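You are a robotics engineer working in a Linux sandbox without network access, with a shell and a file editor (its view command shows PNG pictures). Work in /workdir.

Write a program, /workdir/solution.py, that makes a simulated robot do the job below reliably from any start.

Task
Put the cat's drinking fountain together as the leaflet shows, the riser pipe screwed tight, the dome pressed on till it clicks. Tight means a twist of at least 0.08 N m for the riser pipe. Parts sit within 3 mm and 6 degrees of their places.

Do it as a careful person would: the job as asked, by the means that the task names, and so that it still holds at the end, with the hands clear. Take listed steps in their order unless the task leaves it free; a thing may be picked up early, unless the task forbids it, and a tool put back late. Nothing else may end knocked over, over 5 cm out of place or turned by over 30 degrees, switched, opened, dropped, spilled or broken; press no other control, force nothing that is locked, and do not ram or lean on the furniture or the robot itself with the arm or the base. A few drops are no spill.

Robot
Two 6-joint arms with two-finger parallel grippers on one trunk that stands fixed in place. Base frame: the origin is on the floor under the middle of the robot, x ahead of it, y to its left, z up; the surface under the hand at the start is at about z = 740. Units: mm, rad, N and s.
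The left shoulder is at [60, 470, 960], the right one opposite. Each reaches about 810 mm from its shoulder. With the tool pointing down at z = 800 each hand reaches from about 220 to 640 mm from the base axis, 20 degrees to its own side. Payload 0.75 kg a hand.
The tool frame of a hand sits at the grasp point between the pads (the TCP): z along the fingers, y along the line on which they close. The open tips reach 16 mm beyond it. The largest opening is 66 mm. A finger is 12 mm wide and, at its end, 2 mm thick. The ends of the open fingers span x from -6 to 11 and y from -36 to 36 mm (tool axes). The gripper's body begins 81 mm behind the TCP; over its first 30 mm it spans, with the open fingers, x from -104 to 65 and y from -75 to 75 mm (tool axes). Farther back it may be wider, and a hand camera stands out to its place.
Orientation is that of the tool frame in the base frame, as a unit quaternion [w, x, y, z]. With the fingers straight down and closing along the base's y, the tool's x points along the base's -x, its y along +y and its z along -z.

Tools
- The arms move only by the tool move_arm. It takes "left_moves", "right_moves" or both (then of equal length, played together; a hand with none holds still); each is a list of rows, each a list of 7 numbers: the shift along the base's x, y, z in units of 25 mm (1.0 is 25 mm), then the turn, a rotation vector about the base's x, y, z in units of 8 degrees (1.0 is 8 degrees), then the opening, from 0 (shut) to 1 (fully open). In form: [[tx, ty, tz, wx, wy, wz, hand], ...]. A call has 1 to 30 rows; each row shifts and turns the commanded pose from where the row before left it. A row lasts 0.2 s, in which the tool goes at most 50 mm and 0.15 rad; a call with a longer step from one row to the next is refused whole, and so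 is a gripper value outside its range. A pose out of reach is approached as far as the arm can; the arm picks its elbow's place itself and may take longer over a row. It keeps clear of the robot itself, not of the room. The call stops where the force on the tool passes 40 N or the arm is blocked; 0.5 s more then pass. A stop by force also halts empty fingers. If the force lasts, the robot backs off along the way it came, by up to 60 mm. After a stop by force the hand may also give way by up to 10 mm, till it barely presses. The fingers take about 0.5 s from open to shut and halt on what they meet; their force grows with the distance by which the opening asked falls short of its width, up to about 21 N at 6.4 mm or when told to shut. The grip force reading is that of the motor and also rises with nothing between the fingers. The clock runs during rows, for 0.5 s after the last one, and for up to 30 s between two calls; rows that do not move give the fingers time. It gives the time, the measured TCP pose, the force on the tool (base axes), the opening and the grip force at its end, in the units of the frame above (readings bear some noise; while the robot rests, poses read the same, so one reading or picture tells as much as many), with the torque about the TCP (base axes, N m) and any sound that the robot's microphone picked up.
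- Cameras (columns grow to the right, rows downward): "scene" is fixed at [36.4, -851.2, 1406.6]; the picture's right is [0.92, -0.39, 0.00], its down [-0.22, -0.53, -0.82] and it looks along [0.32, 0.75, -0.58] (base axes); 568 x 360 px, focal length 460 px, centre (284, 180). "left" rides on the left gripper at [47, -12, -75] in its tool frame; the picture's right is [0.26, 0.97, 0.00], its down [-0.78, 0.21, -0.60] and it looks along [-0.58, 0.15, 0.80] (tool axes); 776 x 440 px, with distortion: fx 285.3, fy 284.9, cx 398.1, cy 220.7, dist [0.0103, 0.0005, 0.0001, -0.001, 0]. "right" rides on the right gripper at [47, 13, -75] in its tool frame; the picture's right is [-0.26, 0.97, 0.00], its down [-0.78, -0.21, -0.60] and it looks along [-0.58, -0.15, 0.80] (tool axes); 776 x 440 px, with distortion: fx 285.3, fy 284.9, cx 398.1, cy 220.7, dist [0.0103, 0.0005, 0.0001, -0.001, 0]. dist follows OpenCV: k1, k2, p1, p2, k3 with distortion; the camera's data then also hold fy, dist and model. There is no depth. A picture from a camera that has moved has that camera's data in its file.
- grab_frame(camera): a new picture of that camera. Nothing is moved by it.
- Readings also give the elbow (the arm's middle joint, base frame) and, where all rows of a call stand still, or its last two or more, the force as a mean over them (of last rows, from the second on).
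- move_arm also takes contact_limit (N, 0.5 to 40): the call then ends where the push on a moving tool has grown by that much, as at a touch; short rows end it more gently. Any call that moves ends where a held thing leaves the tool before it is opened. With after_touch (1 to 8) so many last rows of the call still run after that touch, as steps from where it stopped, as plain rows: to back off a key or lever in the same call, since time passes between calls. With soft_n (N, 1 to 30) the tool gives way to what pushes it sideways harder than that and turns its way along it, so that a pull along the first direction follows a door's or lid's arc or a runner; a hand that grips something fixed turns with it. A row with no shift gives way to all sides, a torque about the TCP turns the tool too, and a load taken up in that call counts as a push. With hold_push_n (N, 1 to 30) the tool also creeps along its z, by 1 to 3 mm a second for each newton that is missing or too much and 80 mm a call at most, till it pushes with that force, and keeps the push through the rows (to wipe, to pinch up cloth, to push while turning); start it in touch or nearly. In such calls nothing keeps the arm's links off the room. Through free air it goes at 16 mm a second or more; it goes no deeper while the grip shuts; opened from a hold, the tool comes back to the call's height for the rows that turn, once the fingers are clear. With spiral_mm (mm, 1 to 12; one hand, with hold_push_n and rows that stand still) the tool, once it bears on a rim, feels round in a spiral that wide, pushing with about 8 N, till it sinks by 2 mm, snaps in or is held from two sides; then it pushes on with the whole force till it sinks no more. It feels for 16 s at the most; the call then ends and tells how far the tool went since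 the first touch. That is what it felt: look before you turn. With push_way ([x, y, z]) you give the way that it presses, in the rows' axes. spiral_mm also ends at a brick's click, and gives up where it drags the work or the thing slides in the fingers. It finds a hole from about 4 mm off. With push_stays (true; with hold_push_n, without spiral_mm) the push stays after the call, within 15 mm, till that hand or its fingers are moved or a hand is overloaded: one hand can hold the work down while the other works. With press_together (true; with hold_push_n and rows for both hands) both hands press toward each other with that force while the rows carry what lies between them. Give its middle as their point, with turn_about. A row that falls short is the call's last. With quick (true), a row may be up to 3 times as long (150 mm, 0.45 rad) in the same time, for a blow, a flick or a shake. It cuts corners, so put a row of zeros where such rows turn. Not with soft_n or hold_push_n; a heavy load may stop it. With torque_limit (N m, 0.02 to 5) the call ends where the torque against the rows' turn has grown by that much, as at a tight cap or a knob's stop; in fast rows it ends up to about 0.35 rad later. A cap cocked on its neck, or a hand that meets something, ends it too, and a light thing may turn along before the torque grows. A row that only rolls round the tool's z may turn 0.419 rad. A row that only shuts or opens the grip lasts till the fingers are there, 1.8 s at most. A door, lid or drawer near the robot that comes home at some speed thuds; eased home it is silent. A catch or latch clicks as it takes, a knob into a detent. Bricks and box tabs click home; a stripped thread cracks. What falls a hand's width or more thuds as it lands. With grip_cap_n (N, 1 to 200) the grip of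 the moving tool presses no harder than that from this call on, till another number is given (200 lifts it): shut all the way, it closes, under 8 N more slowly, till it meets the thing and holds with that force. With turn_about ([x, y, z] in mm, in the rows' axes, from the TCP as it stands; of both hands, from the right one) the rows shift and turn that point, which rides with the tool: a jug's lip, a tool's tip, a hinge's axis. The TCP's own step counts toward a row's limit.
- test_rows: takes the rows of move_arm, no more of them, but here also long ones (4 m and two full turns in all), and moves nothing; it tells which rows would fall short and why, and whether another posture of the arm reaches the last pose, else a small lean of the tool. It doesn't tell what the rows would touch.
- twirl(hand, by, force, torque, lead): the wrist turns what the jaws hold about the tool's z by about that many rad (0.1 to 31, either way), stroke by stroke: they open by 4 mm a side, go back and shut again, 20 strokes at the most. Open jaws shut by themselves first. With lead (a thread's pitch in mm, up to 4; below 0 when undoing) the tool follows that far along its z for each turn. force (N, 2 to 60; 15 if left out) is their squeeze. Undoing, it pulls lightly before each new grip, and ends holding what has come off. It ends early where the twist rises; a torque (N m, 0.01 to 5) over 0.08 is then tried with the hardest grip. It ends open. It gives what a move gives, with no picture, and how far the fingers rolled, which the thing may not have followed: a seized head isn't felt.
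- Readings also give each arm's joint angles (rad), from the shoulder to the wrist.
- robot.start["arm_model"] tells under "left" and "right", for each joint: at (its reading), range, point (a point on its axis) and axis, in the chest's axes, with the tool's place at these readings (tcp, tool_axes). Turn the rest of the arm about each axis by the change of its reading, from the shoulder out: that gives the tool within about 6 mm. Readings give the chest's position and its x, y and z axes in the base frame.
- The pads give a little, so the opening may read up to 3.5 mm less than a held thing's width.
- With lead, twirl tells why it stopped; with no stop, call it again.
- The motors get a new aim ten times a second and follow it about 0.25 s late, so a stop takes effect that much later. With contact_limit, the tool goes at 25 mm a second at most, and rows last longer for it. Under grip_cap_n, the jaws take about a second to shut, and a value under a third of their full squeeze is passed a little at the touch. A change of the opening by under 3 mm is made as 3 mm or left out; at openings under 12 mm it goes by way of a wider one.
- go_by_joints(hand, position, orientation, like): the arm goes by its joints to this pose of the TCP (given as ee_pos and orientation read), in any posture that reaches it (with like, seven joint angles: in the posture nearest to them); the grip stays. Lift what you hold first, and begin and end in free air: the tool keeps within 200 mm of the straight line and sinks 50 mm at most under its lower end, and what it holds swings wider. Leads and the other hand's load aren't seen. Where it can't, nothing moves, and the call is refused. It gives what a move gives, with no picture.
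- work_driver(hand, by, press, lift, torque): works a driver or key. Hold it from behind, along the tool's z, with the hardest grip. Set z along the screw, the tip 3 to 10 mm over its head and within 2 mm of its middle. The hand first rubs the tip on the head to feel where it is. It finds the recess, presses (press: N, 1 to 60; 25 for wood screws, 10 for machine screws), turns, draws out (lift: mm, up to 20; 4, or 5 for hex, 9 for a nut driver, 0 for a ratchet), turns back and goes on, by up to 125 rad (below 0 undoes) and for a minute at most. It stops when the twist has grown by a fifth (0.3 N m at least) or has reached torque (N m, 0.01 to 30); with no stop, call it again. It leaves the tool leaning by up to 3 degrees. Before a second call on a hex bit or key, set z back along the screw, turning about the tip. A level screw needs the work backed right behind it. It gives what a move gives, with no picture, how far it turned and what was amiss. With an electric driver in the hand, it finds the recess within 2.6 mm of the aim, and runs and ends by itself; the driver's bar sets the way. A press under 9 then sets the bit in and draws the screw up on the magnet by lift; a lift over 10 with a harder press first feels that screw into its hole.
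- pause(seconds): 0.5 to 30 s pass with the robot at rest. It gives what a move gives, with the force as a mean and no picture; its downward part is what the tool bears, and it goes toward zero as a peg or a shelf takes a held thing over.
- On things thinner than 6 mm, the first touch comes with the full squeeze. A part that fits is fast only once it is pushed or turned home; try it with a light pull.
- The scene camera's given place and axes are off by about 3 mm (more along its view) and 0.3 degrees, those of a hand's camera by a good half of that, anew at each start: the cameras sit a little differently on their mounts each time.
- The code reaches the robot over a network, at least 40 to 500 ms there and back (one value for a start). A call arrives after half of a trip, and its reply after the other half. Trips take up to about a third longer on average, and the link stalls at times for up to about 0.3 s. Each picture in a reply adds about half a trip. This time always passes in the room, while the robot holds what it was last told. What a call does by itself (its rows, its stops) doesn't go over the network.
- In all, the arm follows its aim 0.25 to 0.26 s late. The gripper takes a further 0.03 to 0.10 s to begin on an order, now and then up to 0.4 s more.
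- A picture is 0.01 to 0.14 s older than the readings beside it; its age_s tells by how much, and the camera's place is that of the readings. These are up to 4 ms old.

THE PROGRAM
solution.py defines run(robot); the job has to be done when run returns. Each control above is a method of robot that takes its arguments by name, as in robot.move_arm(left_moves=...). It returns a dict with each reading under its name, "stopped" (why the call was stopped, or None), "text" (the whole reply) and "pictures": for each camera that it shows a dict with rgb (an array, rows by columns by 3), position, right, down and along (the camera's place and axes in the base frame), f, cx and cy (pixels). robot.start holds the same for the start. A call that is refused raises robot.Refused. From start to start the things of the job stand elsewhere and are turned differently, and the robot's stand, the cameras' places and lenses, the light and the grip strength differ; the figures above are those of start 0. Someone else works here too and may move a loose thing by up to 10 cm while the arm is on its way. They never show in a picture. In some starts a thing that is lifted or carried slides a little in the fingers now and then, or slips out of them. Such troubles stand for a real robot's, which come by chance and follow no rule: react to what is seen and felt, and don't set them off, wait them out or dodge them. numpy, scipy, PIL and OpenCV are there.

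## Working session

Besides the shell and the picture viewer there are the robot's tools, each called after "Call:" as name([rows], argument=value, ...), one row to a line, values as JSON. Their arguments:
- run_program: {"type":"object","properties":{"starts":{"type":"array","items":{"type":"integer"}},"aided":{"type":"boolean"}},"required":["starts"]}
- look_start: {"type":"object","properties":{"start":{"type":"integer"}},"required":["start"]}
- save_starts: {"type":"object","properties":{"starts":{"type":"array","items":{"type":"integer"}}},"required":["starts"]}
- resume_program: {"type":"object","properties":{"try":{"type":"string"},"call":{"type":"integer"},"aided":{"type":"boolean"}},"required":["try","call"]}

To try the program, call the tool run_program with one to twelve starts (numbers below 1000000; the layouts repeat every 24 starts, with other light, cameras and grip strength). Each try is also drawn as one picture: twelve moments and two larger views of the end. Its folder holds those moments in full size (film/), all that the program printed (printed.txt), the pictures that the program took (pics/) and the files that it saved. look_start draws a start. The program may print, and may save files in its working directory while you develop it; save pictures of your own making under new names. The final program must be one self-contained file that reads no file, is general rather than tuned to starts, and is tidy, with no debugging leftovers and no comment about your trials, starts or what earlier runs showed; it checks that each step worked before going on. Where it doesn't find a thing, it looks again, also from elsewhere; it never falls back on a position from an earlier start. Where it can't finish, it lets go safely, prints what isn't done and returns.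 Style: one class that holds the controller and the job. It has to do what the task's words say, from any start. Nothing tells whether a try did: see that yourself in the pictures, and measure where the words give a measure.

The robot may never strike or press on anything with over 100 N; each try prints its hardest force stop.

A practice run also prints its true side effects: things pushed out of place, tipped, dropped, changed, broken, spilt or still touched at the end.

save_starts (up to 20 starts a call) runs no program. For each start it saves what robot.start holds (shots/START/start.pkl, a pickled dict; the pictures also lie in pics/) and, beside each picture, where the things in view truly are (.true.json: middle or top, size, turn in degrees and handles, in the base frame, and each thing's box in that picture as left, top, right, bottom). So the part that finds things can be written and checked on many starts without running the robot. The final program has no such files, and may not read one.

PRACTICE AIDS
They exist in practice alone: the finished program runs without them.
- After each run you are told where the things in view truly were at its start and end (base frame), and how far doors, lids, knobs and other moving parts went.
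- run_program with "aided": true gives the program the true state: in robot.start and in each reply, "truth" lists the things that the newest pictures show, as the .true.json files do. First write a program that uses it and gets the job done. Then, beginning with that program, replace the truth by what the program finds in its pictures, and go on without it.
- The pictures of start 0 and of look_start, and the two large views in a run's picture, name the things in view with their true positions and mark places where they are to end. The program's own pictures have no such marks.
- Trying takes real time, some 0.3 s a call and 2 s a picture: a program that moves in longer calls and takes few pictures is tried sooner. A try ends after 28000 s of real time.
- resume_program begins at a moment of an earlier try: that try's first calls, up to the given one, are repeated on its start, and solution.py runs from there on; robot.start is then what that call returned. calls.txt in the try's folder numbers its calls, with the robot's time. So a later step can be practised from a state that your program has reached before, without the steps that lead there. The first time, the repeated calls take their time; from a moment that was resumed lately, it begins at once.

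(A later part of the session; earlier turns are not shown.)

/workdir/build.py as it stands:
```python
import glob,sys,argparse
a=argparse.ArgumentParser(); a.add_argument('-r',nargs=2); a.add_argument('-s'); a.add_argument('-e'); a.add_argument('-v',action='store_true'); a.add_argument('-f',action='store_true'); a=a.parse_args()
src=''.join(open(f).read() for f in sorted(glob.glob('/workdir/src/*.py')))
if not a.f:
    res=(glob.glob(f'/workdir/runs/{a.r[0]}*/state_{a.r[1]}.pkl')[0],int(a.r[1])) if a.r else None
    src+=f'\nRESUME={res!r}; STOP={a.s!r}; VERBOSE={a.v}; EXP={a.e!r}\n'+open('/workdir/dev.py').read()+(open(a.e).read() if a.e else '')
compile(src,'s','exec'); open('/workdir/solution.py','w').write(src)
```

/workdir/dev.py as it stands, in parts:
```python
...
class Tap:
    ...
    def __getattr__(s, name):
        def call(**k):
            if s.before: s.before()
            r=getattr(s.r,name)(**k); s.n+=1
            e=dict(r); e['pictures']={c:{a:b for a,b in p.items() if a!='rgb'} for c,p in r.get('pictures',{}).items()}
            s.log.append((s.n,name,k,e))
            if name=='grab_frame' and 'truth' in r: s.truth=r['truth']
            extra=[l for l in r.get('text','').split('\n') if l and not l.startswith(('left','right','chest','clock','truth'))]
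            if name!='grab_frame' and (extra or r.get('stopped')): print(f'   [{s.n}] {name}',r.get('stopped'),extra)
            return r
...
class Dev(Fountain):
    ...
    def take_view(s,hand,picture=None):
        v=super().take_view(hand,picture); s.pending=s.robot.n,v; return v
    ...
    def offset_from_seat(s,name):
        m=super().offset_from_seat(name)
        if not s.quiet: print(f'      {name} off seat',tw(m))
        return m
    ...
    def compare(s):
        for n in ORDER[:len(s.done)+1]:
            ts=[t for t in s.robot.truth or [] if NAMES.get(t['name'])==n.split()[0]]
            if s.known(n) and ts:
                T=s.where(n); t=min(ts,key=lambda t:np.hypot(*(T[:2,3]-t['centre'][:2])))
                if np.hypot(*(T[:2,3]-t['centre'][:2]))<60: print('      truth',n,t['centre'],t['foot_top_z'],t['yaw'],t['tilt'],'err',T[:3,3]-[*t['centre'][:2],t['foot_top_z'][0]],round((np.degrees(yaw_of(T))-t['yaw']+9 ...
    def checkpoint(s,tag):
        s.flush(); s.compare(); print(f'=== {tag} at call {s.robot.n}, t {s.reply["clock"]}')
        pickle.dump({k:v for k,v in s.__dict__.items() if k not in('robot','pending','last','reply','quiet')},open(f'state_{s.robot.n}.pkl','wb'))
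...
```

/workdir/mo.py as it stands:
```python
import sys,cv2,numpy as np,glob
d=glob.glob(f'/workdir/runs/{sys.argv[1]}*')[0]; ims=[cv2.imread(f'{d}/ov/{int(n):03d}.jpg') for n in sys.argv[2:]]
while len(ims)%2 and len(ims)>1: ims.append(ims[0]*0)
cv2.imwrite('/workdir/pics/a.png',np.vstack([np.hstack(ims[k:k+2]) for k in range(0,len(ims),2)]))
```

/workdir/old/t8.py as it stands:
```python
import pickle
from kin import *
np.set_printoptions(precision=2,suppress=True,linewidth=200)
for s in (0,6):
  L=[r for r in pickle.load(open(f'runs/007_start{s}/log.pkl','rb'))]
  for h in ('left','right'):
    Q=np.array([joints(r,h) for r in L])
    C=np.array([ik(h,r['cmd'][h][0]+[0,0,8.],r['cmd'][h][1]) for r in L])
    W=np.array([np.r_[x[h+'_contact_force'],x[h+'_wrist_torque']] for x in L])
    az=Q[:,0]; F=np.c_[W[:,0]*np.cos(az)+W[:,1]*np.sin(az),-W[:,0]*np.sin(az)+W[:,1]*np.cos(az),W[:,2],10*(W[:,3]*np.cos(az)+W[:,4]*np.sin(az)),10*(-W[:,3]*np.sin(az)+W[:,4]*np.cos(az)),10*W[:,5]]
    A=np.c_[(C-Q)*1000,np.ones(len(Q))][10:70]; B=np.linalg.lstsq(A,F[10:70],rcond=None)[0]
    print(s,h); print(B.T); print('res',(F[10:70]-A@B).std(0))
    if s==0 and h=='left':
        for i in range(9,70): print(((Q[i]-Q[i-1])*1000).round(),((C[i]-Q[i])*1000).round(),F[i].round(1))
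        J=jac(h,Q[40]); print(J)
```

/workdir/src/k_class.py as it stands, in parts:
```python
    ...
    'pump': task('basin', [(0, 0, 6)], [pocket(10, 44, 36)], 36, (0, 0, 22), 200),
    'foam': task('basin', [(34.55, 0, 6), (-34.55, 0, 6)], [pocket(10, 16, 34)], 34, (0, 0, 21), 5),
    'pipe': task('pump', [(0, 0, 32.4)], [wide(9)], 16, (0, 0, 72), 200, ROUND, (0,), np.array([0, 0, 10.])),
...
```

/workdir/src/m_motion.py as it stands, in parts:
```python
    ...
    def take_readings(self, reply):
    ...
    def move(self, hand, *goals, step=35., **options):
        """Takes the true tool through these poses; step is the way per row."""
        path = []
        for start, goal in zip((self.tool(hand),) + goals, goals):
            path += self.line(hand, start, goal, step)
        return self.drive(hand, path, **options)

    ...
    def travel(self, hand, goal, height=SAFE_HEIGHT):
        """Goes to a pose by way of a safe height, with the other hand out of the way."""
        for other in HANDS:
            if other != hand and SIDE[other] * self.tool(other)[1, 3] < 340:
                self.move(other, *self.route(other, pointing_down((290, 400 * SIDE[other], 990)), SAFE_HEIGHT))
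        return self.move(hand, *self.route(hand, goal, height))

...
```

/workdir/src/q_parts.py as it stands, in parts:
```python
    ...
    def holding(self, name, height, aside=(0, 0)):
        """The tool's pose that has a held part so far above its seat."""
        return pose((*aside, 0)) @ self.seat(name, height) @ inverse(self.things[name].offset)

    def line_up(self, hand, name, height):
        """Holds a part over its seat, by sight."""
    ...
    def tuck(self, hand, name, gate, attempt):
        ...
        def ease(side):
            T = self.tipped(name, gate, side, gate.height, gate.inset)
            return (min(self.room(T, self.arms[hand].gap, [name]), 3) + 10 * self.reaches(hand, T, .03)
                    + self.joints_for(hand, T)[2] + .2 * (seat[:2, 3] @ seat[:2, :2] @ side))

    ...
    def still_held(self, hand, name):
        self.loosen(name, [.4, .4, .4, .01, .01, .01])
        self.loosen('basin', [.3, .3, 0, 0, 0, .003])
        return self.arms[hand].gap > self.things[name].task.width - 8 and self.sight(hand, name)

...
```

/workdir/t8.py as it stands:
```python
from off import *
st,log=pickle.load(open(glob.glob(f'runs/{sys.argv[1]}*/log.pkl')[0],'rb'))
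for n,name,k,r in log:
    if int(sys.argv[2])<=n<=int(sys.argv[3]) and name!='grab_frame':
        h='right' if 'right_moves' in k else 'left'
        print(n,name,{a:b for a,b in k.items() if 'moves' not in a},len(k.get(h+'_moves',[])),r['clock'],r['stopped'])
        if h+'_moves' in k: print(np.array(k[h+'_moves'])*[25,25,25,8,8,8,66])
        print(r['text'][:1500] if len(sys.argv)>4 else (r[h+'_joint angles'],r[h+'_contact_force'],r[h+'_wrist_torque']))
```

Call:
resume_program(try="017_start0", call=62, aided=true)

```text
start 0: the program ran to its end; ended at 244 s after 74 calls; force stops 0; side effects: cf riser is still touched; picture: runs/019_start0/film.png
truly, at the start (base frame, mm): fountain basin middle [585.0, -87.0, 771.0], turned 80.0 degrees; water pump middle [485.0, 124.0, 764.0], turned -82.0 degrees; foam block middle [426.0, 218.0, 759.0], turned 63.0 degrees; foam block middle [417.0, 107.0, 759.0], turned -84.0 degrees; filter deck middle [603.0, 207.0, 752.0], turned -90.0 degrees; carbon filter middle [452.0, 300.0, 751.0], turned -93.0 degrees; carbon filter middle [273.0, 160.0, 747.0], turned 143.0 degrees; drinking dish middle [600.0, -373.0, 757.0], turned -90.0 degrees; spacer middle [325.0, -378.0, 751.0], turned 77.0 degrees; cascade saucer middle [448.0, -301.0, 753.0], turned -90.0 degrees; riser pipe middle [423.0, -395.0, 791.0], turned -90.0 degrees; bubbler dome middle [445.0, -465.0, 755.0], turned -90.0 degrees; dish tray middle [535.0, -373.0, 749.0], turned -90.0 degrees; filter tray middle [535.0, 207.0, 745.0], turned -90.0 degrees
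truly, at the end (base frame, mm): fountain basin middle [295.0, -33.0, 771.0], turned 78.0 degrees; water pump middle [295.0, -32.0, 766.0], turned 78.0 degrees; foam block middle [302.0, 1.0, 761.0], turned -102.0 degrees; foam block middle [287.0, -66.0, 761.0], turned -102.0 degrees; filter deck middle [603.0, 207.0, 752.0], turned -90.0 degrees; carbon filter middle [452.0, 300.0, 751.0], turned -93.0 degrees; carbon filter middle [273.0, 160.0, 747.0], turned 143.0 degrees; drinking dish middle [600.0, -373.0, 757.0], turned -90.0 degrees; spacer middle [325.0, -378.0, 751.0], turned 77.0 degrees; cascade saucer middle [448.0, -301.0, 753.0], turned -90.0 degrees; riser pipe middle [426.0, -394.0, 852.0], turned -90.0 degrees; bubbler dome middle [445.0, -465.0, 755.0], turned -90.0 degrees; dish tray middle [535.0, -373.0, 749.0], turned -90.0 degrees; filter tray middle [535.0, 207.0, 745.0], turned -90.0 degrees
6.6
   plan pipe right cost 13 lean 0.0 seat [ 0.   0.  32.4] -0.52 room 60.6 54.5
   [127] left at [291.  398.  996.1] miss [ 0.9 -2.3  6.5  0.3 -0.5 -0.5] gap 66.1 F [4.1, -2.4, 1.5] t 232.1 
   [128] right at [ 428.  -395.1  868.6] miss [-1.8  0.1 -2.4  0.   0.1 -0.6] gap 65.8 F [0.3, 0.2, 2.8] t 235.1 
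   [129] right saw dish:179/0.92 saucer:45/1.00 pipe:58/0.86 dome:49/0.96 S 13 cam [ 2.8  0.4 -1.  -0.   0.1 -0. ]
   [130] right at [ 429.6 -394.1  838.5] miss [-0.7 -0.4 -1.6  0.1 -0.  -0.1] gap 31.9 F [0.8, 0.5, 1.9] t 236.9 
   [131] right saw dish:87/0.84 saucer:32/0.97 pipe:78/0.86 dome:50/1.00 S 4 cam [-0.  -0.2 -0.3 -0.   0.1 -0. ]
   [132] right at [ 430.3 -393.8  824.9] miss [-0.2 -0.2 -1.1  0.   0.5 -0.2] gap 31.9 F [1.6, 0.2, 1.7] t 238.9 
   [133] right grip 0 gap 14.8 20.2
   [134] right at [ 431.3 -393.3  852.1] miss [ 0.7  0.3  2.5  0.1 -0.1 -0.1] gap 14.8 F [-0.3, 0.6, -3.4] t 241.9 
   [135] right at [ 432.6 -392.7  885.5] miss [ 1.3  0.6  3.3  0.  -0.2  0. ] gap 14.8 F [0.4, -0.4, -3.4] t 243.6 
   [136] right saw dish:41/0.85 saucer:79/1.00 pipe:63/0.90 dome:49/0.96 S 3 cam [ 0.4  0.1 -0.2 -0.   0.  -0. ]
      truth basin [295.0, -33.0, 771.0] [740.0, 802.0] 78.0 0 err [ 5.   0.4 -0.1] 0.8
      truth pump [295.0, -32.0, 766.0] [746.0, 787.0] 78.0 0 err [ 5.4 -0.5  1. ] 0.5
      truth foam 1 [302.0, 1.0, 761.0] [746.0, 776.0] -102.0 0 err [4.9 1.3 1.2] 0.5
      truth foam 2 [287.0, -66.0, 761.0] [746.0, 776.0] -102.0 0 err [ 5.4 -2.3  0. ] 0.4
      truth pipe [426.0, -394.0, 852.0] [805.0, 900.0] -90.0 0 err [ 7.2  1.4 -0.1] -89.3
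=== put pipe at call 136, t 243.6
      truth basin [295.0, -33.0, 771.0] [740.0, 802.0] 78.0 0 err [ 5.   0.4 -0.1] 0.8
      truth pump [295.0, -32.0, 766.0] [746.0, 787.0] 78.0 0 err [ 5.4 -0.5  1. ] 0.5
      truth foam 1 [302.0, 1.0, 761.0] [746.0, 776.0] -102.0 0 err [4.9 1.3 1.2] 0.5
      truth foam 2 [287.0, -66.0, 761.0] [746.0, 776.0] -102.0 0 err [ 5.4 -2.3  0. ] 0.4
      truth pipe [426.0, -394.0, 852.0] [805.0, 900.0] -90.0 0 err [ 7.2  1.4 -0.1] -89.3
=== end at call 136, t 243.6
[ 29.3  -2.1  -2.8 -61.3  -0.8 -23.6   0.    0.2  -0.1   2.9   1.5   0.   -0.1   2.3  -1.2   2.2   0.2  -1.6  -0.   -0.    0.    0.    0.   -0. ] [ 2.4 -0.3 -0.1 -4.7 -3.1  1.2  2.9 14.5  7.   1.1  1.3  2.6]
[ -4.1  -4.5   0.8  18.  -33.4 -54.3   0.   -0.1   1.1   5.3  -4.3   0.   -1.    0.5   0.6  -0.5  -1.7   0.    0.8  -0.2  -0.6  -0.3   0.2  -0.5] [ 2.7 -1.3 -1.9  0.   1.4 -3.8  3.8 11.3  9.7  1.2  2.9  6.2]
```

```bash
cd /workdir; cat runs/019_start0/printed.txt | cut -c1-170 | head -130
```

```text
=== pump at call 62, t 116.7
=== put pump at call 62, t 116.7
   [64] left at [299.3 -34.7 811.3] miss [ 1.2  1.2  2.7  0.2 -0.3  0.4] gap 35.4 F [0.3, -1.4, 1.3] t 126.1 
   [65] left saw basin:181/0.87 pump:108/0.61 S 14 cam [-1.5  0.5  1.2  0.   0.1  0.1]
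    tuck pump 10 0
   [66] left at [296.9 -35.5 797.9] miss [-0.3 -0.5 -1.4  0.2 -0.1  0.2] gap 35.4 F [5.1, -9.2, -2.8] t 128.3 
   [67] left saw basin:171/0.89 pump:108/0.67 S 4 cam [-0.3  0.3  0.4  0.   0.   0. ]
   [68] left at [296.3 -36.6 791.9] miss [-0.5 -2.1  1.8 -0.3 -0.2 -0.3] gap 35.4 F [1.4, -4.4, -0.3] t 130.3 
   [69] left at [294.9 -30.7 789.2] miss [ 0.3  0.5 -0.9 -0.1  0.  -0.2] gap 35.4 F [6.0, -12.7, -4.9] t 132.1 
   [70] left at [298.7 -35.4 782.7] miss [-0.4  1.4 -1.3  0.1  0.1 -0. ] gap 35.4 F [-4.3, 7.9, 0.7] t 134.5 
   [71] left at [299.5 -36.6 782. ] miss [ 0.5 -0.   1.4  0.1  0.  -0. ] gap 35.4 F [-3.3, 8.7, 3.2] t 135.8 
   [72] left saw basin:176/0.77 pump:109/0.72 S 12 cam [-0.1  0.2  0.4  0.1 -0.   0. ]
      pump off seat [0.8 0.7 4.3 0.6 0.1 0.2]
   [73] left at [299.4 -37.1 779.6] miss [ 0.4  0.6  4.7  0.4  0.3 -0.1] gap 35.4 F [-0.2, 0.5, 10.7] t 137.6 
   [74] left grip 43 gap 43.2 0.1
   [75] left at [299.8 -40.9 821.2] miss [-0.2 -1.7  0.2 -0.1  0.2 -0.2] gap 43.2 F [-0.7, 0.9, -3.6] t 140.8 
   [76] left at [300.3 -42.2 846.3] miss [ 0.4 -1.3  0.1 -0.3 -0.1 -0.1] gap 66.1 F [-0.9, 0.7, -3.6] t 142.2 
   [77] left saw basin:201/0.78 pump:90/0.78 S 3 cam [ 0.  -0.1  0.  -0.  -0.  -0. ]
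      pump off seat [ 0.2  0.7  1.5  1.8  0.  -0.1]
      truth basin [295.0, -33.0, 771.0] [740.0, 802.0] 78.0 0 err [ 4.7  0.3 -0.1] 0.3
      truth pump [295.0, -33.0, 766.0] [746.0, 787.0] 78.0 0 err [4.9 1.  1.5] 0.2
      truth foam 1 [424.0, 216.0, 759.0] [744.0, 774.0] 63.0 0 err [5.  3.2 0.2] 0.2
=== foam 1 at call 77, t 142.2
   plan foam 1 left cost 27 lean 0.0 seat [34.5  0.   6. ] 3.14 room 43.0 5.7
   [78] left at [429.2 213.7 820.2] miss [ 1.7 -1.9  0.4 -0.3 -0.3 -0. ] gap 66.1 F [0.3, -1.1, 2.2] t 147.5 
   [79] left saw deck:146/1.00 foam 1:55/1.00 foam 2:43/0.86 S 13 cam [ 0.2  0.5 -0.3 -0.  -0.  -0.1]
   [80] left at [425.8 212.9 788.1] miss [ 0.5 -0.6 -1.1  0.  -0.1  0.1] gap 49.9 F [-0.1, 0.3, 2.5] t 149.5 
   [81] left saw deck:94/0.99 foam 1:71/1.00 foam 2:48/0.94 S 3 cam [-0.1  0.3 -0.1 -0.  -0.  -0. ]
   [82] left at [425.9 212.7 776.4] miss [ 0.6 -0.8  1.1  0.  -0.2  0. ] gap 49.9 F [0.2, 0.2, 2.7] t 151.5 
   [83] left grip 0 gap 30.4 3.6
   [84] left at [425.1 211.6 800.8] miss [-0.2 -1.3  1.5 -0.2  0.  -0.2] gap 29.9 F [-0.5, 0.7, -4.8] t 155.6 
   [85] left at [425.4 211.2 832.2] miss [ 0.3 -0.3  1.4 -0.  -0.  -0. ] gap 29.9 F [0.1, 0.5, -4.2] t 157.4 
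   [86] left saw deck:164/0.99 foam 1:51/0.88 foam 2:23/1.00 S 4 cam [ 0.  0.  0. -0.  0. -0.]
      truth basin [295.0, -33.0, 771.0] [740.0, 802.0] 78.0 0 err [ 4.9  0.2 -0.1] 0.2
      truth pump [295.0, -33.0, 766.0] [746.0, 787.0] 78.0 0 err [5.  1.  1.4] 0.1
      truth foam 1 [424.0, 215.0, 817.0] [801.0, 832.0] 63.0 0 err [1.3 1.4 1. ] 0.2
=== put foam 1 at call 86, t 157.4
   [88] left at [306.8   6.  808. ] miss [ 0.7  0.6  1.9 -0.2  0.3  0. ] gap 29.9 F [1.3, -0.9, 1.9] t 167.1 
   [89] left saw basin:66/0.83 foam 1:51/0.94 S 4 cam [ 0.6  0.2  0.2  0.  -0.   0. ]
    tuck foam 1 10 0
   [90] left at [303.4  11.1 795.2] miss [-0.   1.4  1.5  0.1 -0.1 -0.3] gap 29.9 F [4.6, -7.7, -2.2] t 169.7 
   [91] left saw basin:105/0.59 foam 1:51/0.86 pump:89/0.94 S 5 cam [-0.1  0.1  0.6 -0.  -0.   0. ]
   [92] left at [303.5   9.2 785.7] miss [-0.3 -0.7  1.7 -0.4 -0.1 -0.1] gap 29.9 F [-3.2, 6.3, 3.8] t 172.0 
   [93] left at [301.   14.9 785.2] miss [-0.6  1.7  1.2 -0.1 -0.1  0. ] gap 28.7 F [4.1, -8.6, -2.4] t 174.3 
   [94] left at [304.5   9.2 781.4] miss [-0.6  3.   0.2 -0.1 -0.1 -0.2] gap 28.7 F [-1.2, 4.7, 3.6] t 177.1 
   [95] left at [304.8   8.6 778.3] miss [-0.4  2.4  0.6 -0.1 -0.2 -0.2] gap 29.0 F [-3.9, 8.0, 3.7] t 178.6 
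   [96] left saw basin:28/0.64 foam 1:24/1.00 pump:113/0.75 S 5 cam [ 0.   0.2 -0.   0.  -0.  -0. ]
      foam 1 off seat [ 0.1  2.5  2.7  0.2 -0.6  0.1]
   [97] left at [305.6   7.7 777.4] miss [ 0.6  1.2  5.  -0.1 -0.3 -0.3] gap 29.3 F [-6.0, 9.2, 9.1] t 180.6 
   [98] left grip 41 gap 41.2 0.1
   [99] left at [303.8   9.8 815.7] miss [-0.9  1.9 -1.7 -0.1 -0.  -0. ] gap 41.2 F [0.9, -1.4, -4.7] t 183.5 
   [100] left at [302.8  11.6 839.2] miss [-0.9  1.8 -1.5  0.4  0.2  0. ] gap 66.1 F [-0.3, -1.1, -3.5] t 185.0 
   [101] left saw basin:107/0.86 foam 1:36/0.86 pump:55/0.82 S 6 cam [ 0.1  0.2  0.4  0.  -0.  -0. ]
      foam 1 off seat [ 0.2  0.9  1.3  0.  -0.5 -0.4]
      truth basin [295.0, -33.0, 771.0] [740.0, 802.0] 78.0 0 err [ 4.  -0.3 -0.1] 0.6
      truth pump [295.0, -33.0, 766.0] [746.0, 787.0] 78.0 0 err [ 4.1 -0.1  0.6] 0.1
      truth foam 1 [302.0, 1.0, 761.0] [746.0, 776.0] -102.0 0 err [4.  0.5 1.1] 0.2
      truth foam 2 [417.0, 107.0, 759.0] [744.0, 774.0] -84.0 0 err [3.4 1.  0.5] 0.5
=== foam 2 at call 101, t 185.0
   plan foam 2 left cost 28 lean 0.0 seat [-34.5   0.    6. ] 3.14 room 21.9 5.2
   [103] left at [420.1 104.4 820.7] miss [-0.6  0.5  0.7  0.1 -0.3 -0.2] gap 66.1 F [1.9, -0.7, 2.2] t 193.8 
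   [104] left saw basin:69/0.96 deck:140/0.98 foam 2:55/1.00 S 4 cam [-0.4 -0.2  0.2 -0.1  0.   0.1]
   [105] left at [419.8 103.6 787.2] miss [-1.6 -0.2 -2.3  0.  -0.  -0.1] gap 49.9 F [-0.1, 0.6, 2.5] t 195.8 
   [106] left saw deck:73/0.90 foam 2:72/1.00 S 2 cam [-0.   0.  -0.2 -0.   0.  -0. ]
   [107] left at [419.9 103.5 774.3] miss [-1.5 -0.2 -1.2  0.2  0.2 -0.1] gap 49.9 F [-4.5, 5.6, 1.4] t 197.6 
   [108] left at [420.9 102.9 774.6] miss [-0.5 -0.8 -0.9  0.   0.1 -0. ] gap 49.9 F [4.0, -3.6, -2.8] t 199.0 
   [109] left grip 0 gap 30.2 3.7
   [110] left at [421.2 103.2 798.4] miss [-0.6  0.9 -1.6  0.2  0.  -0.1] gap 29.9 F [-0.1, -0.5, -4.3] t 203.1 
   [111] left at [420.2 103.9 825.9] miss [-1.   0.8 -2.5  0.3  0.2 -0.1] gap 29.9 F [0.7, 0.6, -2.9] t 204.9 
   [112] left saw basin:30/1.00 deck:151/0.97 foam 2:52/0.87 S 5 cam [-0.2  0.2  0.1  0.   0.   0. ]
      truth basin [295.0, -33.0, 771.0] [740.0, 802.0] 78.0 0 err [ 3.4 -0.6 -0.1] 0.6
      truth pump [295.0, -33.0, 766.0] [746.0, 787.0] 78.0 0 err [ 3.5 -0.4  0.6] 0.1
      truth foam 1 [302.0, 1.0, 761.0] [746.0, 776.0] -102.0 0 err [3.4 0.2 1.1] 0.2
      truth foam 2 [416.0, 109.0, 810.0] [795.0, 825.0] -84.0 0 err [1.8 0.2 0.8] 0.4
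=== put foam 2 at call 112, t 204.9
   [113] left at [290.7 -71.4 805.7] miss [-1.9  1.7 -0.8 -0.   0.1 -0.3] gap 29.9 F [-4.4, 15.2, 0.5] t 209.8 
   [114] left saw basin:77/0.68 foam 2:52/0.88 pump:89/0.89 S 8 cam [-0.8 -0.2  0.1 -0.   0.   0. ]
    tuck foam 2 10 0
   [115] left at [291.3 -72.  790.6] miss [ 1.7  2.7 -4.6 -0.5  1.1 -0.4] gap 29.9 F [2.5, -6.6, 0.8] t 212.4 
   [116] left saw basin:79/0.68 foam 2:28/0.89 pump:99/0.71 S 9 cam [-0.5 -0.6  0.4 -0.1  0.1  0. ]
   [117] left at [291.2 -73.2 786.1] miss [ 1.1  2.2  0.8 -0.3 -0.  -0.3] gap 29.9 F [-1.9, 6.2, 2.2] t 214.0 STOPPED
   [118] left at [284.1 -76.8 784.2] miss [-2.4 -0.3 -1.1 -0.5 -0.3 -0.8] gap 29.9 F [4.5, -9.2, -0.7] t 216.0 
   [119] left at [289.4 -76.  783.7] miss [-4.3 -3.7  1.7 -0.1 -0.4 -0.7] gap 29.9 F [2.8, -6.8, -2.5] t 218.8 
   [120] left at [291.3 -75.8 781.2] miss [-2.2 -3.3  2.7 -0.5 -0.3 -0.6] gap 29.9 F [0.6, -2.4, 2.5] t 220.5 
   [121] left saw basin:56/0.80 foam 2:28/0.86 pump:110/0.76 S 8 cam [-0.1 -0.2 -0.1  0.   0.  -0. ]
      foam 2 off seat [-2.1 -3.6  5.4  0.2  0.1  0.3]
   [122] left at [290.9 -75.  776.9] miss [-1.9 -3.4  3.8 -0.5 -0.2 -0.3] gap 29.9 F [5.3, -14.2, -1.8] t 222.6 
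   [123] left grip 41 gap 40.9 0.0
   [124] left at [291.6 -74.  818.6] miss [-0.2  0.1 -1.2 -0.2 -0.1 -0.1] gap 40.9 F [0.3, 0.8, -3.7] t 225.3 
   [125] left at [288.  -65.8 842.8] miss [-0.1 -0.4 -0.7  0.3  0.1  0. ] gap 66.1 F [3.9, -8.7, -2.2] t 226.6 
   [126] left saw basin:112/0.96 foam 2:32/0.94 S 8 cam [ 0.  -0.   0.3 -0.  -0.  -0. ]
      foam 2 off seat [-0.9 -1.8  0.1 -1.5  0.5 -0.5]
      truth basin [295.0, -33.0, 771.0] [740.0, 802.0] 78.0 0 err [ 4.4 -0.2 -0.1] 0.8
      truth pump [295.0, -32.0, 766.0] [746.0, 787.0] 78.0 0 err [ 4.8 -1.1  1. ] 0.4
      truth foam 1 [302.0, 1.0, 761.0] [746.0, 776.0] -102.0 0 err [4.3 0.7 1.2] 0.4
      truth foam 2 [287.0, -66.0, 761.0] [746.0, 776.0] -102.0 0 err [ 4.8 -2.9  0. ] 0.3
      truth pipe [423.0, -395.0, 791.0] [744.0, 839.0] -90.0 0 err [ 6.8 -0.2 -0. ] 88.8
=== pipe at call 126, t 226.6
   plan pipe right cost 13 lean 0.0 seat [ 0.   0.  32.4] -0.52 room 60.6 54.5
   [127] left at [291.  398.  996.1] miss [ 0.9 -2.3  6.5  0.3 -0.5 -0.5] gap 66.1 F [4.1, -2.4, 1.5] t 232.1 
   [128] right at [ 428.  -395.1  868.6] miss [-1.8  0.1 -2.4  0.   0.1 -0.6] gap 65.8 F [0.3, 0.2, 2.8] t 235.1 
   [129] right saw dish:179/0.92 saucer:45/1.00 pipe:58/0.86 dome:49/0.96 S 13 cam [ 2.8  0.4 -1.  -0.   0.1 -0. ]
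   [130] right at [ 429.6 -394.1  838.5] miss [-0.7 -0.4 -1.6  0.1 -0.  -0.1] gap 31.9 F [0.8, 0.5, 1.9] t 236.9 
   [131] right saw dish:87/0.84 saucer:32/0.97 pipe:78/0.86 dome:50/1.00 S 4 cam [-0.  -0.2 -0.3 -0.   0.1 -0. ]
   [132] right at [ 430.3 -393.8  824.9] miss [-0.2 -0.2 -1.1  0.   0.5 -0.2] gap 31.9 F [1.6, 0.2, 1.7] t 238.9 
   [133] right grip 0 gap 14.8 20.2
   [134] right at [ 431.3 -393.3  852.1] miss [ 0.7  0.3  2.5  0.1 -0.1 -0.1] gap 14.8 F [-0.3, 0.6, -3.4] t 241.9 
   [135] right at [ 432.6 -392.7  885.5] miss [ 1.3  0.6  3.3  0.  -0.2  0. ] gap 14.8 F [0.4, -0.4, -3.4] t 243.6 
   [136] right saw dish:41/0.85 saucer:79/1.00 pipe:63/0.90 dome:49/0.96 S 3 cam [ 0.4  0.1 -0.2 -0.   0.  -0. ]
      truth basin [295.0, -33.0, 771.0] [740.0, 802.0] 78.0 0 err [ 5.   0.4 -0.1] 0.8
      truth pump [295.0, -32.0, 766.0] [746.0, 787.0] 78.0 0 err [ 5.4 -0.5  1. ] 0.5
      truth foam 1 [302.0, 1.0, 761.0] [746.0, 776.0] -102.0 0 err [4.9 1.3 1.2] 0.5
      truth foam 2 [287.0, -66.0, 761.0] [746.0, 776.0] -102.0 0 err [ 5.4 -2.3  0. ] 0.4
      truth pipe [426.0, -394.0, 852.0] [805.0, 900.0] -90.0 0 err [ 7.2  1.4 -0.1] -89.3
=== put pipe at call 136, t 243.6
      truth basin [295.0, -33.0, 771.0] [740.0, 802.0] 78.0 0 err [ 5.   0.4 -0.1] 0.8
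      truth pump [295.0, -32.0, 766.0] [746.0, 787.0] 78.0 0 err [ 5.4 -0.5  1. ] 0.5
      truth foam 1 [302.0, 1.0, 761.0] [746.0, 776.0] -102.0 0 err [4.9 1.3 1.2] 0.5
      truth foam 2 [287.0, -66.0, 761.0] [746.0, 776.0] -102.0 0 err [ 5.4 -2.3  0. ] 0.4
      truth pipe [426.0, -394.0, 852.0] [805.0, 900.0] -90.0 0 err [ 7.2  1.4 -0.1] -89.3
=== end at call 136, t 243.6
[ 29.3  -2.1  -2.8 -61.3  -0.8 -23.6   0.    0.2  -0.1   2.9   1.5   0.   -0.1   2.3  -1.2   2.2   0.2  -1.6  -0.   -0.    0.    0.    0.   -0. ] [ 2.4 -0.3 -0.1 -4.7 -3.
[ -4.1  -4.5   0.8  18.  -33.4 -54.3   0.   -0.1   1.1   5.3  -4.3   0.   -1.    0.5   0.6  -0.5  -1.7   0.    0.8  -0.2  -0.6  -0.3   0.2  -0.5] [ 2.7 -1.3 -1.9  0.   1.
```

```bash
cd /workdir; python t8.py 019 115 117 v | cut -c1-300 | grep -v '^right\|^chest\|truth'
```

```text
115 move_arm {} 8 212.4 None
[[ 2.6  1.7 -4.   0.5  0.1 -0.1  0. ]
 [ 0.  -0.9 -1.4  1.7 -2.3  0.2  0. ]
 [-0.1 -0.9 -1.4  1.7 -2.3  0.3  0. ]
 [-0.1 -0.8 -1.4  1.7 -2.4  0.3  0. ]
 [-0.2 -0.7 -1.4  1.7 -2.4  0.3  0. ]
 [-0.2 -0.2 -0.7  0.9 -1.2 -0.   0. ]
 [-0.4  0.6 -0.5  0.5 -0.7  0.1  0. ]
 [-0.2  0.5 -0.4  0.3 -0.5  0.3  0. ]]
clock: 212.4
left_ee_pos: [288.3, -73.3, 792.2]
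left_orientation: [0.012, 0.784, 0.605, 0.143]
left_contact_force: [2.5, -6.6, 0.8]
left_wrist_torque: [0.05, 0.06, -0.01]
left_finger_gap: 29.9
left_grip_force: 3.4
left_joint angles: [1.265, 1.23, 0.0, 0.407, -0.279, 1.583, -0.555]
left_elbow: [151.1, 180.9, 1004.0]
left joints allow a turn about the tool's z of: [2.443, -3.491]
117 move_arm {} 5 214.0 None
[[ 0.4 -0.  -4.8  0.4  0.1 -0.2  0. ]
 [-0.7 -1.1 -2.5  0.3 -0.6  0.   0. ]
 [-0.4 -0.5 -1.3  0.1 -0.3  0.   0. ]
 [-0.2 -0.3 -0.8  0.1 -0.2  0.   0. ]
 [-0.2 -0.1 -0.5  0.1 -0.1  0.1  0. ]]
clock: 214.0
left_ee_pos: [288.3, -73.7, 787.8]
left_orientation: [0.017, 0.783, 0.603, 0.153]
left_contact_force: [-1.9, 6.2, 2.2]
left_wrist_torque: [-0.08, 0.02, -0.1]
left_finger_gap: 29.9
left_grip_force: 3.5
left_joint angles: [1.274, 1.232, 0.0, 0.424, -0.3, 1.566, -0.543]
left_elbow: [149.1, 181.0, 1003.9]
left hand out of reach, approached as far as the arm can: row 4 (row 4: joint 2 at its end (1 is at the shoulder); short by 3.0 mm and 0.0 rad)
left joints allow a turn about the tool's z of: [2.443, -3.491]
```

```bash
cd /workdir; sed -i 's/+ self.joints_for(hand, T)\[2\] + .2 \* (seat/+ self.joints_for(hand, T)[2] + .03 * (seat/' src/q_parts.py; sed -i "s/\[pocket(10, 16, 34)\], 34,/[pocket(10, 16, 34)], 32.5,/" src/k_class.py
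sed -i "s/if l and not l.startswith(('left','right','chest','clock','truth'))/if l and not l.startswith(('left_','right_','left joints','right joints','chest','clock','truth'))/" dev.py
cat > e1.py <<'E'
def experiment(s,hand,name):
    s.travel(hand, s.holding(name, 30)); s.still_held(hand,name)
    s.line_up(hand,name,14); s.compare()
    s.move(hand,s.holding(name,0),step=2,free=False); s.still_held(hand,name); s.offset_from_seat(name); s.compare()
    s.take_readings(s.robot.twirl(hand=hand,by=12.,force=20,torque=.1,lead=2.)); print(s.reply['text'][:200], s.reply[hand+'_wrist_torque']); s.offset_from_seat(name)
    s.take_view(hand); s.compare()
    s.checkpoint('twirled')
    raise SystemExit
E
python build.py -r 019 136 -e e1.py
```

```text
(no output)
```

Call:
resume_program(try="019_start0", call=136, aided=true)

```text
start 0: the program ran to its end; ended at 285 s after 10 calls; force stops 0; side effects: none; picture: runs/020_start0/film.png
truly, at the start (base frame, mm): fountain basin middle [585.0, -87.0, 771.0], turned 80.0 degrees; water pump middle [485.0, 124.0, 764.0], turned -82.0 degrees; foam block middle [426.0, 218.0, 759.0], turned 63.0 degrees; foam block middle [417.0, 107.0, 759.0], turned -84.0 degrees; filter deck middle [603.0, 207.0, 752.0], turned -90.0 degrees; carbon filter middle [452.0, 300.0, 751.0], turned -93.0 degrees; carbon filter middle [273.0, 160.0, 747.0], turned 143.0 degrees; drinking dish middle [600.0, -373.0, 757.0], turned -90.0 degrees; spacer middle [325.0, -378.0, 751.0], turned 77.0 degrees; cascade saucer middle [448.0, -301.0, 753.0], turned -90.0 degrees; riser pipe middle [423.0, -395.0, 791.0], turned -90.0 degrees; bubbler dome middle [445.0, -465.0, 755.0], turned -90.0 degrees; dish tray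 middle [535.0, -373.0, 749.0], turned -90.0 degrees; filter tray middle [535.0, 207.0, 745.0], turned -90.0 degrees
truly, at the end (base frame, mm): fountain basin middle [295.0, -33.0, 771.0], turned 78.0 degrees; water pump middle [295.0, -33.0, 766.0], turned 79.0 degrees; foam block middle [302.0, 1.0, 761.0], turned -102.0 degrees; foam block middle [288.0, -67.0, 761.0], turned -102.0 degrees; filter deck middle [603.0, 207.0, 752.0], turned -90.0 degrees; carbon filter middle [452.0, 300.0, 751.0], turned -93.0 degrees; carbon filter middle [273.0, 160.0, 747.0], turned 143.0 degrees; drinking dish middle [600.0, -373.0, 757.0], turned -90.0 degrees; spacer middle [325.0, -378.0, 751.0], turned 77.0 degrees; cascade saucer middle [448.0, -301.0, 753.0], turned -90.0 degrees; riser pipe middle [295.0, -33.0, 829.0], turned -74.0 degrees; bubbler dome middle [445.0, -465.0, 755.0], turned -90.0 degrees; filter tray middle [535.0, 207.0, 745.0], turned -90.0 degrees; dish tray middle [535.0, -373.0, 749.0], turned -90.0 degrees
r [ 5.3 -0.1  1. ] 0.1
      truth foam 1 [302.0, 1.0, 761.0] [746.0, 776.0] -102.0 0 err [5.1 1.6 1.2] 0.0
      truth foam 2 [288.0, -67.0, 761.0] [746.0, 776.0] -102.0 0 err [5.3 1.7 1.3] 0.2
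      truth pipe [295.0, -33.0, 829.0] [782.0, 877.0] -42.0 0 err [5.3 1.7 0.9] -89.8
   [145] twirl the twist at the wrist rose to the torque asked for ['fingers rolled: 0.541', 'strokes: 2', 'stopped: the twist at the wrist rose to the torque asked for']
clock: 285.4
left_ee_pos: [287.0, 406.6, 991.5]
left_orientation: [0.009, 0.036, 0.999, 0.033]
left_contact_force: [0.2, -1.0, -1.1]
left_mean force: [0.68, -0.42, -0.25]
left_wrist_torque: [0.0, 0.0, [-0.07, -0.01, 0.05]
      pipe off seat [ 1.5  6.4 14.1 -0.9 -0.4 28. ]
      truth basin [295.0, -33.0, 771.0] [740.0, 802.0] 78.0 0 err [ 4.9  0.8 -0.2] 0.4
      truth pump [295.0, -33.0, 766.0] [746.0, 787.0] 79.0 0 err [5.3 0.9 1. ] -0.9
      truth foam 1 [302.0, 1.0, 761.0] [746.0, 776.0] -102.0 0 err [5.1 1.6 1.2] 0.0
      truth foam 2 [288.0, -67.0, 761.0] [746.0, 776.0] -102.0 0 err [5.3 1.7 1.3] 0.2
      truth pipe [295.0, -33.0, 829.0] [782.0, 877.0] -74.0 0 err [ 6.3  7.3 11.7] -29.9
      truth basin [295.0, -33.0, 771.0] [740.0, 802.0] 78.0 0 err [ 4.9  0.8 -0.2] 0.4
      truth pump [295.0, -33.0, 766.0] [746.0, 787.0] 79.0 0 err [5.3 0.9 1. ] -0.9
      truth foam 1 [302.0, 1.0, 761.0] [746.0, 776.0] -102.0 0 err [5.1 1.6 1.2] 0.0
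      truth foam 2 [288.0, -67.0, 761.0] [746.0, 776.0] -102.0 0 err [5.3 1.7 1.3] 0.2
      truth pipe [295.0, -33.0, 829.0] [782.0, 877.0] -74.0 0 err [ 6.3  7.3 11.7] -29.9
=== twirled at call 146, t 285.4
      truth basin [295.0, -33.0, 771.0] [740.0, 802.0] 78.0 0 err [ 4.9  0.8 -0.2] 0.4
      truth pump [295.0, -33.0, 766.0] [746.0, 787.0] 79.0 0 err [5.3 0.9 1. ] -0.9
      truth foam 1 [302.0, 1.0, 761.0] [746.0, 776.0] -102.0 0 err [5.1 1.6 1.2] 0.0
      truth foam 2 [288.0, -67.0, 761.0] [746.0, 776.0] -102.0 0 err [5.3 1.7 1.3] 0.2
      truth pipe [295.0, -33.0, 829.0] [782.0, 877.0] -74.0 0 err [ 6.3  7.3 11.7] -29.9
=== end at call 146, t 285.4
[ 28.8  -2.8  -1.8 -61.3  -0.8 -23.3   0.    0.3  -0.1   3.2   1.5   0.   -0.1   2.3  -1.2   2.3   0.2  -1.6  -0.    0.    0.    0.    0.    0. ] [ 2.4 -0.3 -0.1 -4.7 -3.1  1.2  2.9 14.5  7.   1.1  1.3  2.6]
[ -3.4  -7.6   5.1  18.  -35.1 -53.    0.    0.1   0.8   4.6   0.2   0.   -1.1   0.5   0.6  -0.4  -1.1   0.1  -0.2  -0.4   0.6  -0.6  -0.2   0. ] [ 1.1 -1.9 -0.2 -2.2 -0.2 -3.3  4.1 11.1 10.1  1.1  3.3  6.1]
```

```bash
cd /workdir; cat runs/020_start0/printed.txt | grep -v "truth foam" | cut -c1-400 | head -70
```

```text
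=== pipe at call 136, t 243.4
=== put pipe at call 136, t 243.4
   [137] right at [298.4 -34.3 890.9] miss [-0.5 -0.3  0.5 -0.1  0.3 -0. ] gap 14.8 F [0.6, 0.7, 1.8] t 248.4 
   [138] right saw basin:125/0.93 pipe:61/1.00 foam 2:35/0.83 S 34 cam [-0.8 -0.8  0.7 -0.1  0.  -0. ]
   [139] right at [298.1 -34.4 873.5] miss [-0.5  1.3  0.6  0.  -0.   0.2] gap 14.8 F [0.5, 1.1, 2.6] t 250.8 
   [140] right saw basin:125/0.90 pipe:61/0.98 foam 2:39/0.82 S 10 cam [-0.4 -0.3  0.2 -0.   0.  -0. ]
      pipe off seat [-0.7  1.7 14.9 -0.  -0.1  0.2]
   [141] right at [298.5 -35.  872.1] miss [-0.1  0.7 -0.6  0.1 -0.   0. ] gap 14.8 F [3.4, 8.2, -0.8] t 252.5 
   [142] right saw basin:127/0.93 pipe:61/0.98 foam 2:39/0.82 S 4 cam [-0.   0.   0.2 -0.  -0.   0. ]
      pipe off seat [ 0.1  1.  13.9  0.1 -0.   0.1]
      truth basin [295.0, -33.0, 771.0] [740.0, 802.0] 78.0 0 err [ 4.8  0.8 -0.1] 0.5
      truth pump [295.0, -32.0, 766.0] [746.0, 787.0] 78.0 0 err [ 5.2 -0.1  1. ] 0.1
      truth pipe [295.0, -33.0, 840.0] [792.0, 888.0] -42.0 1 err [5.1 1.4 1.3] -89.8
   [143] right at [298.8 -34.4 861.7] miss [ 0.3  1.4  3.1  0.6 -0.2 -0. ] gap 14.8 F [1.0, 2.4, 6.9] t 255.5 
   [144] right saw basin:125/0.87 pipe:62/0.94 foam 2:42/0.83 S 12 cam [-0.1 -0.   0.1  0.  -0.   0. ]
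      pipe off seat [ 0.1  1.3  3.5 -0.2  0.1  0.1]
      truth basin [295.0, -33.0, 771.0] [740.0, 802.0] 78.0 0 err [ 4.9  0.8 -0.2] 0.4
      truth pump [295.0, -32.0, 767.0] [746.0, 787.0] 78.0 0 err [ 5.3 -0.1  1. ] 0.1
      truth pipe [295.0, -33.0, 829.0] [782.0, 877.0] -42.0 0 err [5.3 1.7 0.9] -89.8
   [145] twirl the twist at the wrist rose to the torque asked for ['fingers rolled: 0.541', 'strokes: 2', 'stopped: the twist at the wrist rose to the torque asked for']
clock: 285.4
left_ee_pos: [287.0, 406.6, 991.5]
left_orientation: [0.009, 0.036, 0.999, 0.033]
left_contact_force: [0.2, -1.0, -1.1]
left_mean force: [0.68, -0.42, -0.25]
left_wrist_torque: [0.0, 0.0, [-0.07, -0.01, 0.05]
      pipe off seat [ 1.5  6.4 14.1 -0.9 -0.4 28. ]
      truth basin [295.0, -33.0, 771.0] [740.0, 802.0] 78.0 0 err [ 4.9  0.8 -0.2] 0.4
      truth pump [295.0, -33.0, 766.0] [746.0, 787.0] 79.0 0 err [5.3 0.9 1. ] -0.9
      truth pipe [295.0, -33.0, 829.0] [782.0, 877.0] -74.0 0 err [ 6.3  7.3 11.7] -29.9
      truth basin [295.0, -33.0, 771.0] [740.0, 802.0] 78.0 0 err [ 4.9  0.8 -0.2] 0.4
      truth pump [295.0, -33.0, 766.0] [746.0, 787.0] 79.0 0 err [5.3 0.9 1. ] -0.9
      truth pipe [295.0, -33.0, 829.0] [782.0, 877.0] -74.0 0 err [ 6.3  7.3 11.7] -29.9
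=== twirled at call 146, t 285.4
      truth basin [295.0, -33.0, 771.0] [740.0, 802.0] 78.0 0 err [ 4.9  0.8 -0.2] 0.4
      truth pump [295.0, -33.0, 766.0] [746.0, 787.0] 79.0 0 err [5.3 0.9 1. ] -0.9
      truth pipe [295.0, -33.0, 829.0] [782.0, 877.0] -74.0 0 err [ 6.3  7.3 11.7] -29.9
=== end at call 146, t 285.4
[ 28.8  -2.8  -1.8 -61.3  -0.8 -23.3   0.    0.3  -0.1   3.2   1.5   0.   -0.1   2.3  -1.2   2.3   0.2  -1.6  -0.    0.    0.    0.    0.    0. ] [ 2.4 -0.3 -0.1 -4.7 -3.1  1.2  2.9 14.5  7.   1.1  1.3  2.6]
[ -3.4  -7.6   5.1  18.  -35.1 -53.    0.    0.1   0.8   4.6   0.2   0.   -1.1   0.5   0.6  -0.4  -1.1   0.1  -0.2  -0.4   0.6  -0.6  -0.2   0. ] [ 1.1 -1.9 -0.2 -2.2 -0.2 -3.3  4.1 11.1 10.1  1.1  3.3  6.1]
```

View /workdir/runs/020_start0/film.png

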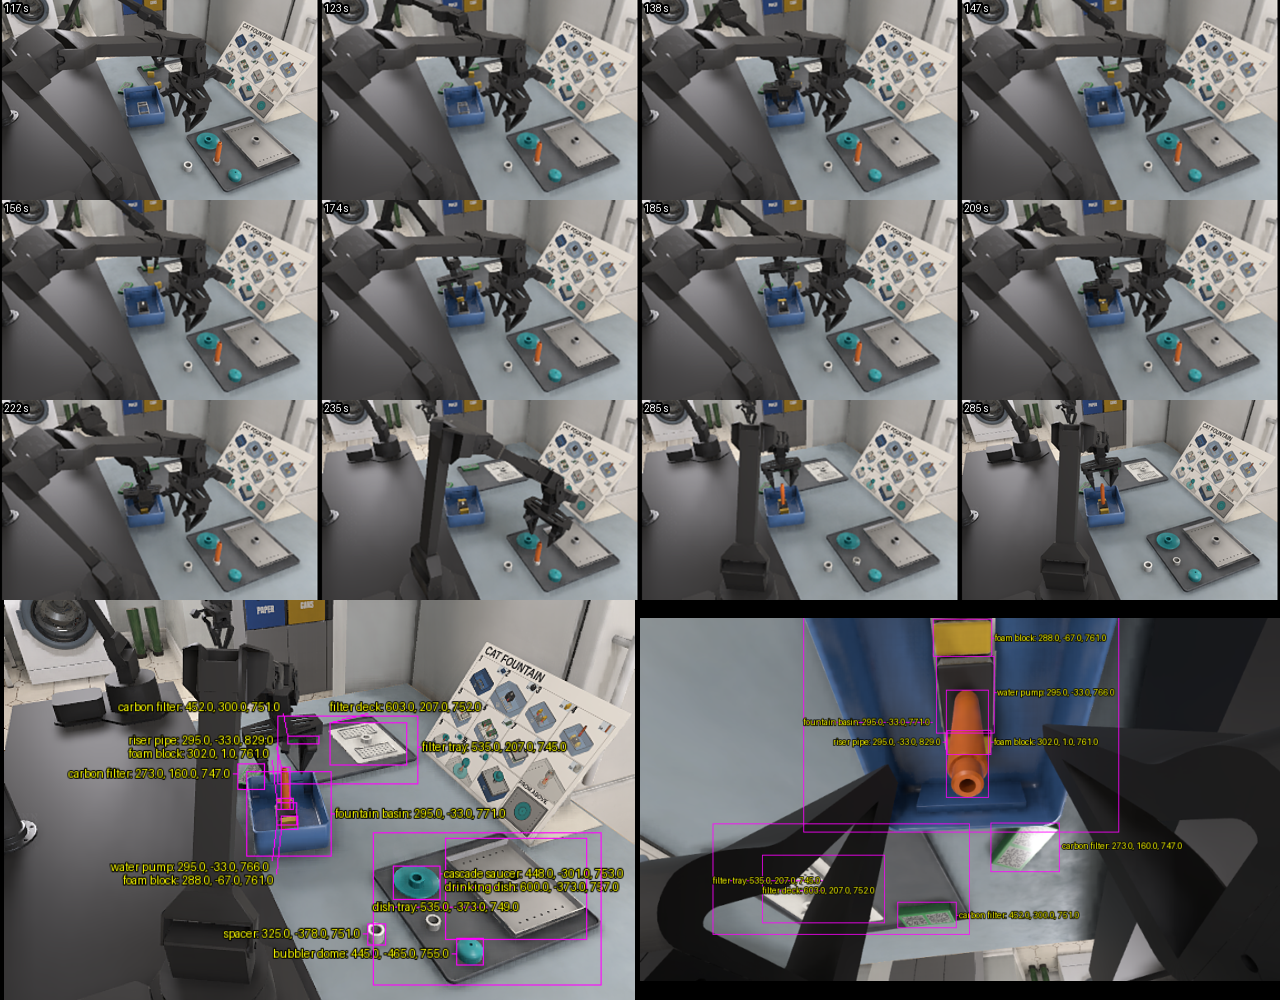

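```bash
cd /workdir; python mo.py 020 138 142 144 146; python t8.py 020 145 145 v | cut -c1-300 | grep -v '^left\|^chest\|truth'; python - <<'E'
import pickle
st,log=pickle.load(open('/workdir/runs/020_start0/log.pkl','rb'))
for n,name,k,r in log:
    if n==146: print([t for t in r['truth'] if 'pipe' in t['name'] or 'pump' in t['name']])
    if n in(143,145): print({a:b for a,b in r.items() if a.startswith('right') or a in('stopped',)}, list(r))
E
```

```text
145 twirl {'hand': 'right', 'by': 12.0, 'force': 20, 'torque': 0.1, 'lead': 2.0} 0 285.4 the twist at the wrist rose to the torque asked for
clock: 285.4
right_ee_pos: [300.0, -35.3, 869.3]
right_orientation: [-0.002, -0.696, 0.718, -0.002]
right_contact_force: [0.7, 2.9, 0.3]
right_mean force: [1.23, 2.01, 0.43]
right_wrist_torque: [-0.07, -0.01, 0.05]
right_finger_gap: 66.1
right_grip_force: 0.1
right_joint angles: [1.068, 0.593, 0.0, 1.339, -0.003, 1.215, -0.473]
right_elbow: [165.0, -279.9, 1174.9]
fingers rolled: 0.541
strokes: 2
stopped: the twist at the wrist rose to the torque asked for
{'stopped': None, 'right_ee_pos': [297.8, -40.7, 858.5], 'right_orientation': [0.006, -0.503, 0.864, -0.003], 'right_contact_force': [1.0, 2.4, 6.9], 'right_wrist_torque': [-0.16, 0.02, 0.01], 'right_finger_gap': 14.8, 'right_grip_force': 20.8, 'right_joint angles': [1.07, 0.581, 0.0, 1.401, -0.01, 1.154, 0.017], 'right_elbow': [163.0, -282.0, 1178.1], "right joints allow a turn about the tool's z of": [2.967, -2.967]} ['stopped', 'text', 'clock', 'left_ee_pos', 'left_orientation', 'left_contact_force', 'left_wrist_torque', 'left_finger_gap', 'left_grip_force', 'left_joint angles', 'left_elbow', 'right_ee_pos', 'right_orientation', 'right_contact_force', 'right_wrist_torque', 'right_finger_gap', 'right_grip_force', 'right_joint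 angles', 'right_elbow', "right joints allow a turn about the tool's z of", 'chest position', 'chest axes', 'truth', 'pictures']
{'stopped': 'the twist at the wrist rose to the torque asked for', 'right_ee_pos': [300.0, -35.3, 869.3], 'right_orientation': [-0.002, -0.696, 0.718, -0.002], 'right_contact_force': [0.7, 2.9, 0.3], 'right_mean force': [1.23, 2.01, 0.43], 'right_wrist_torque': [-0.07, -0.01, 0.05], 'right_finger_gap': 66.1, 'right_grip_force': 0.1, 'right_joint angles': [1.068, 0.593, 0.0, 1.339, -0.003, 1.215, -0.473], 'right_elbow': [165.0, -279.9, 1174.9]} ['stopped', 'text', 'clock', 'left_ee_pos', 'left_orientation', 'left_contact_force', 'left_mean force', 'left_wrist_torque', 'left_finger_gap', 'left_grip_force', 'left_joint angles', 'left_elbow', 'right_ee_pos', 'right_orientation', 'right_contact_force', 'right_mean force', 'right_wrist_torque', 'right_finger_gap', 'right_grip_force', 'right_joint angles', 'right_elbow', 'chest position', 'chest axes', 'fingers rolled', 'strokes', 'truth', 'pictures']
[{'name': 'water pump', 'centre': [295.0, -33.0, 766.0], 'size': [44.0, 36.0, 41.0], 'yaw': 79.0, 'tilt': 0, 'foot_top_z': [746.0, 787.0]}, {'name': 'riser pipe', 'centre': [295.0, -33.0, 829.0], 'size': [16.0, 16.0, 95.0], 'yaw': -74.0, 'tilt': 0, 'foot_top_z': [782.0, 877.0]}]
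```

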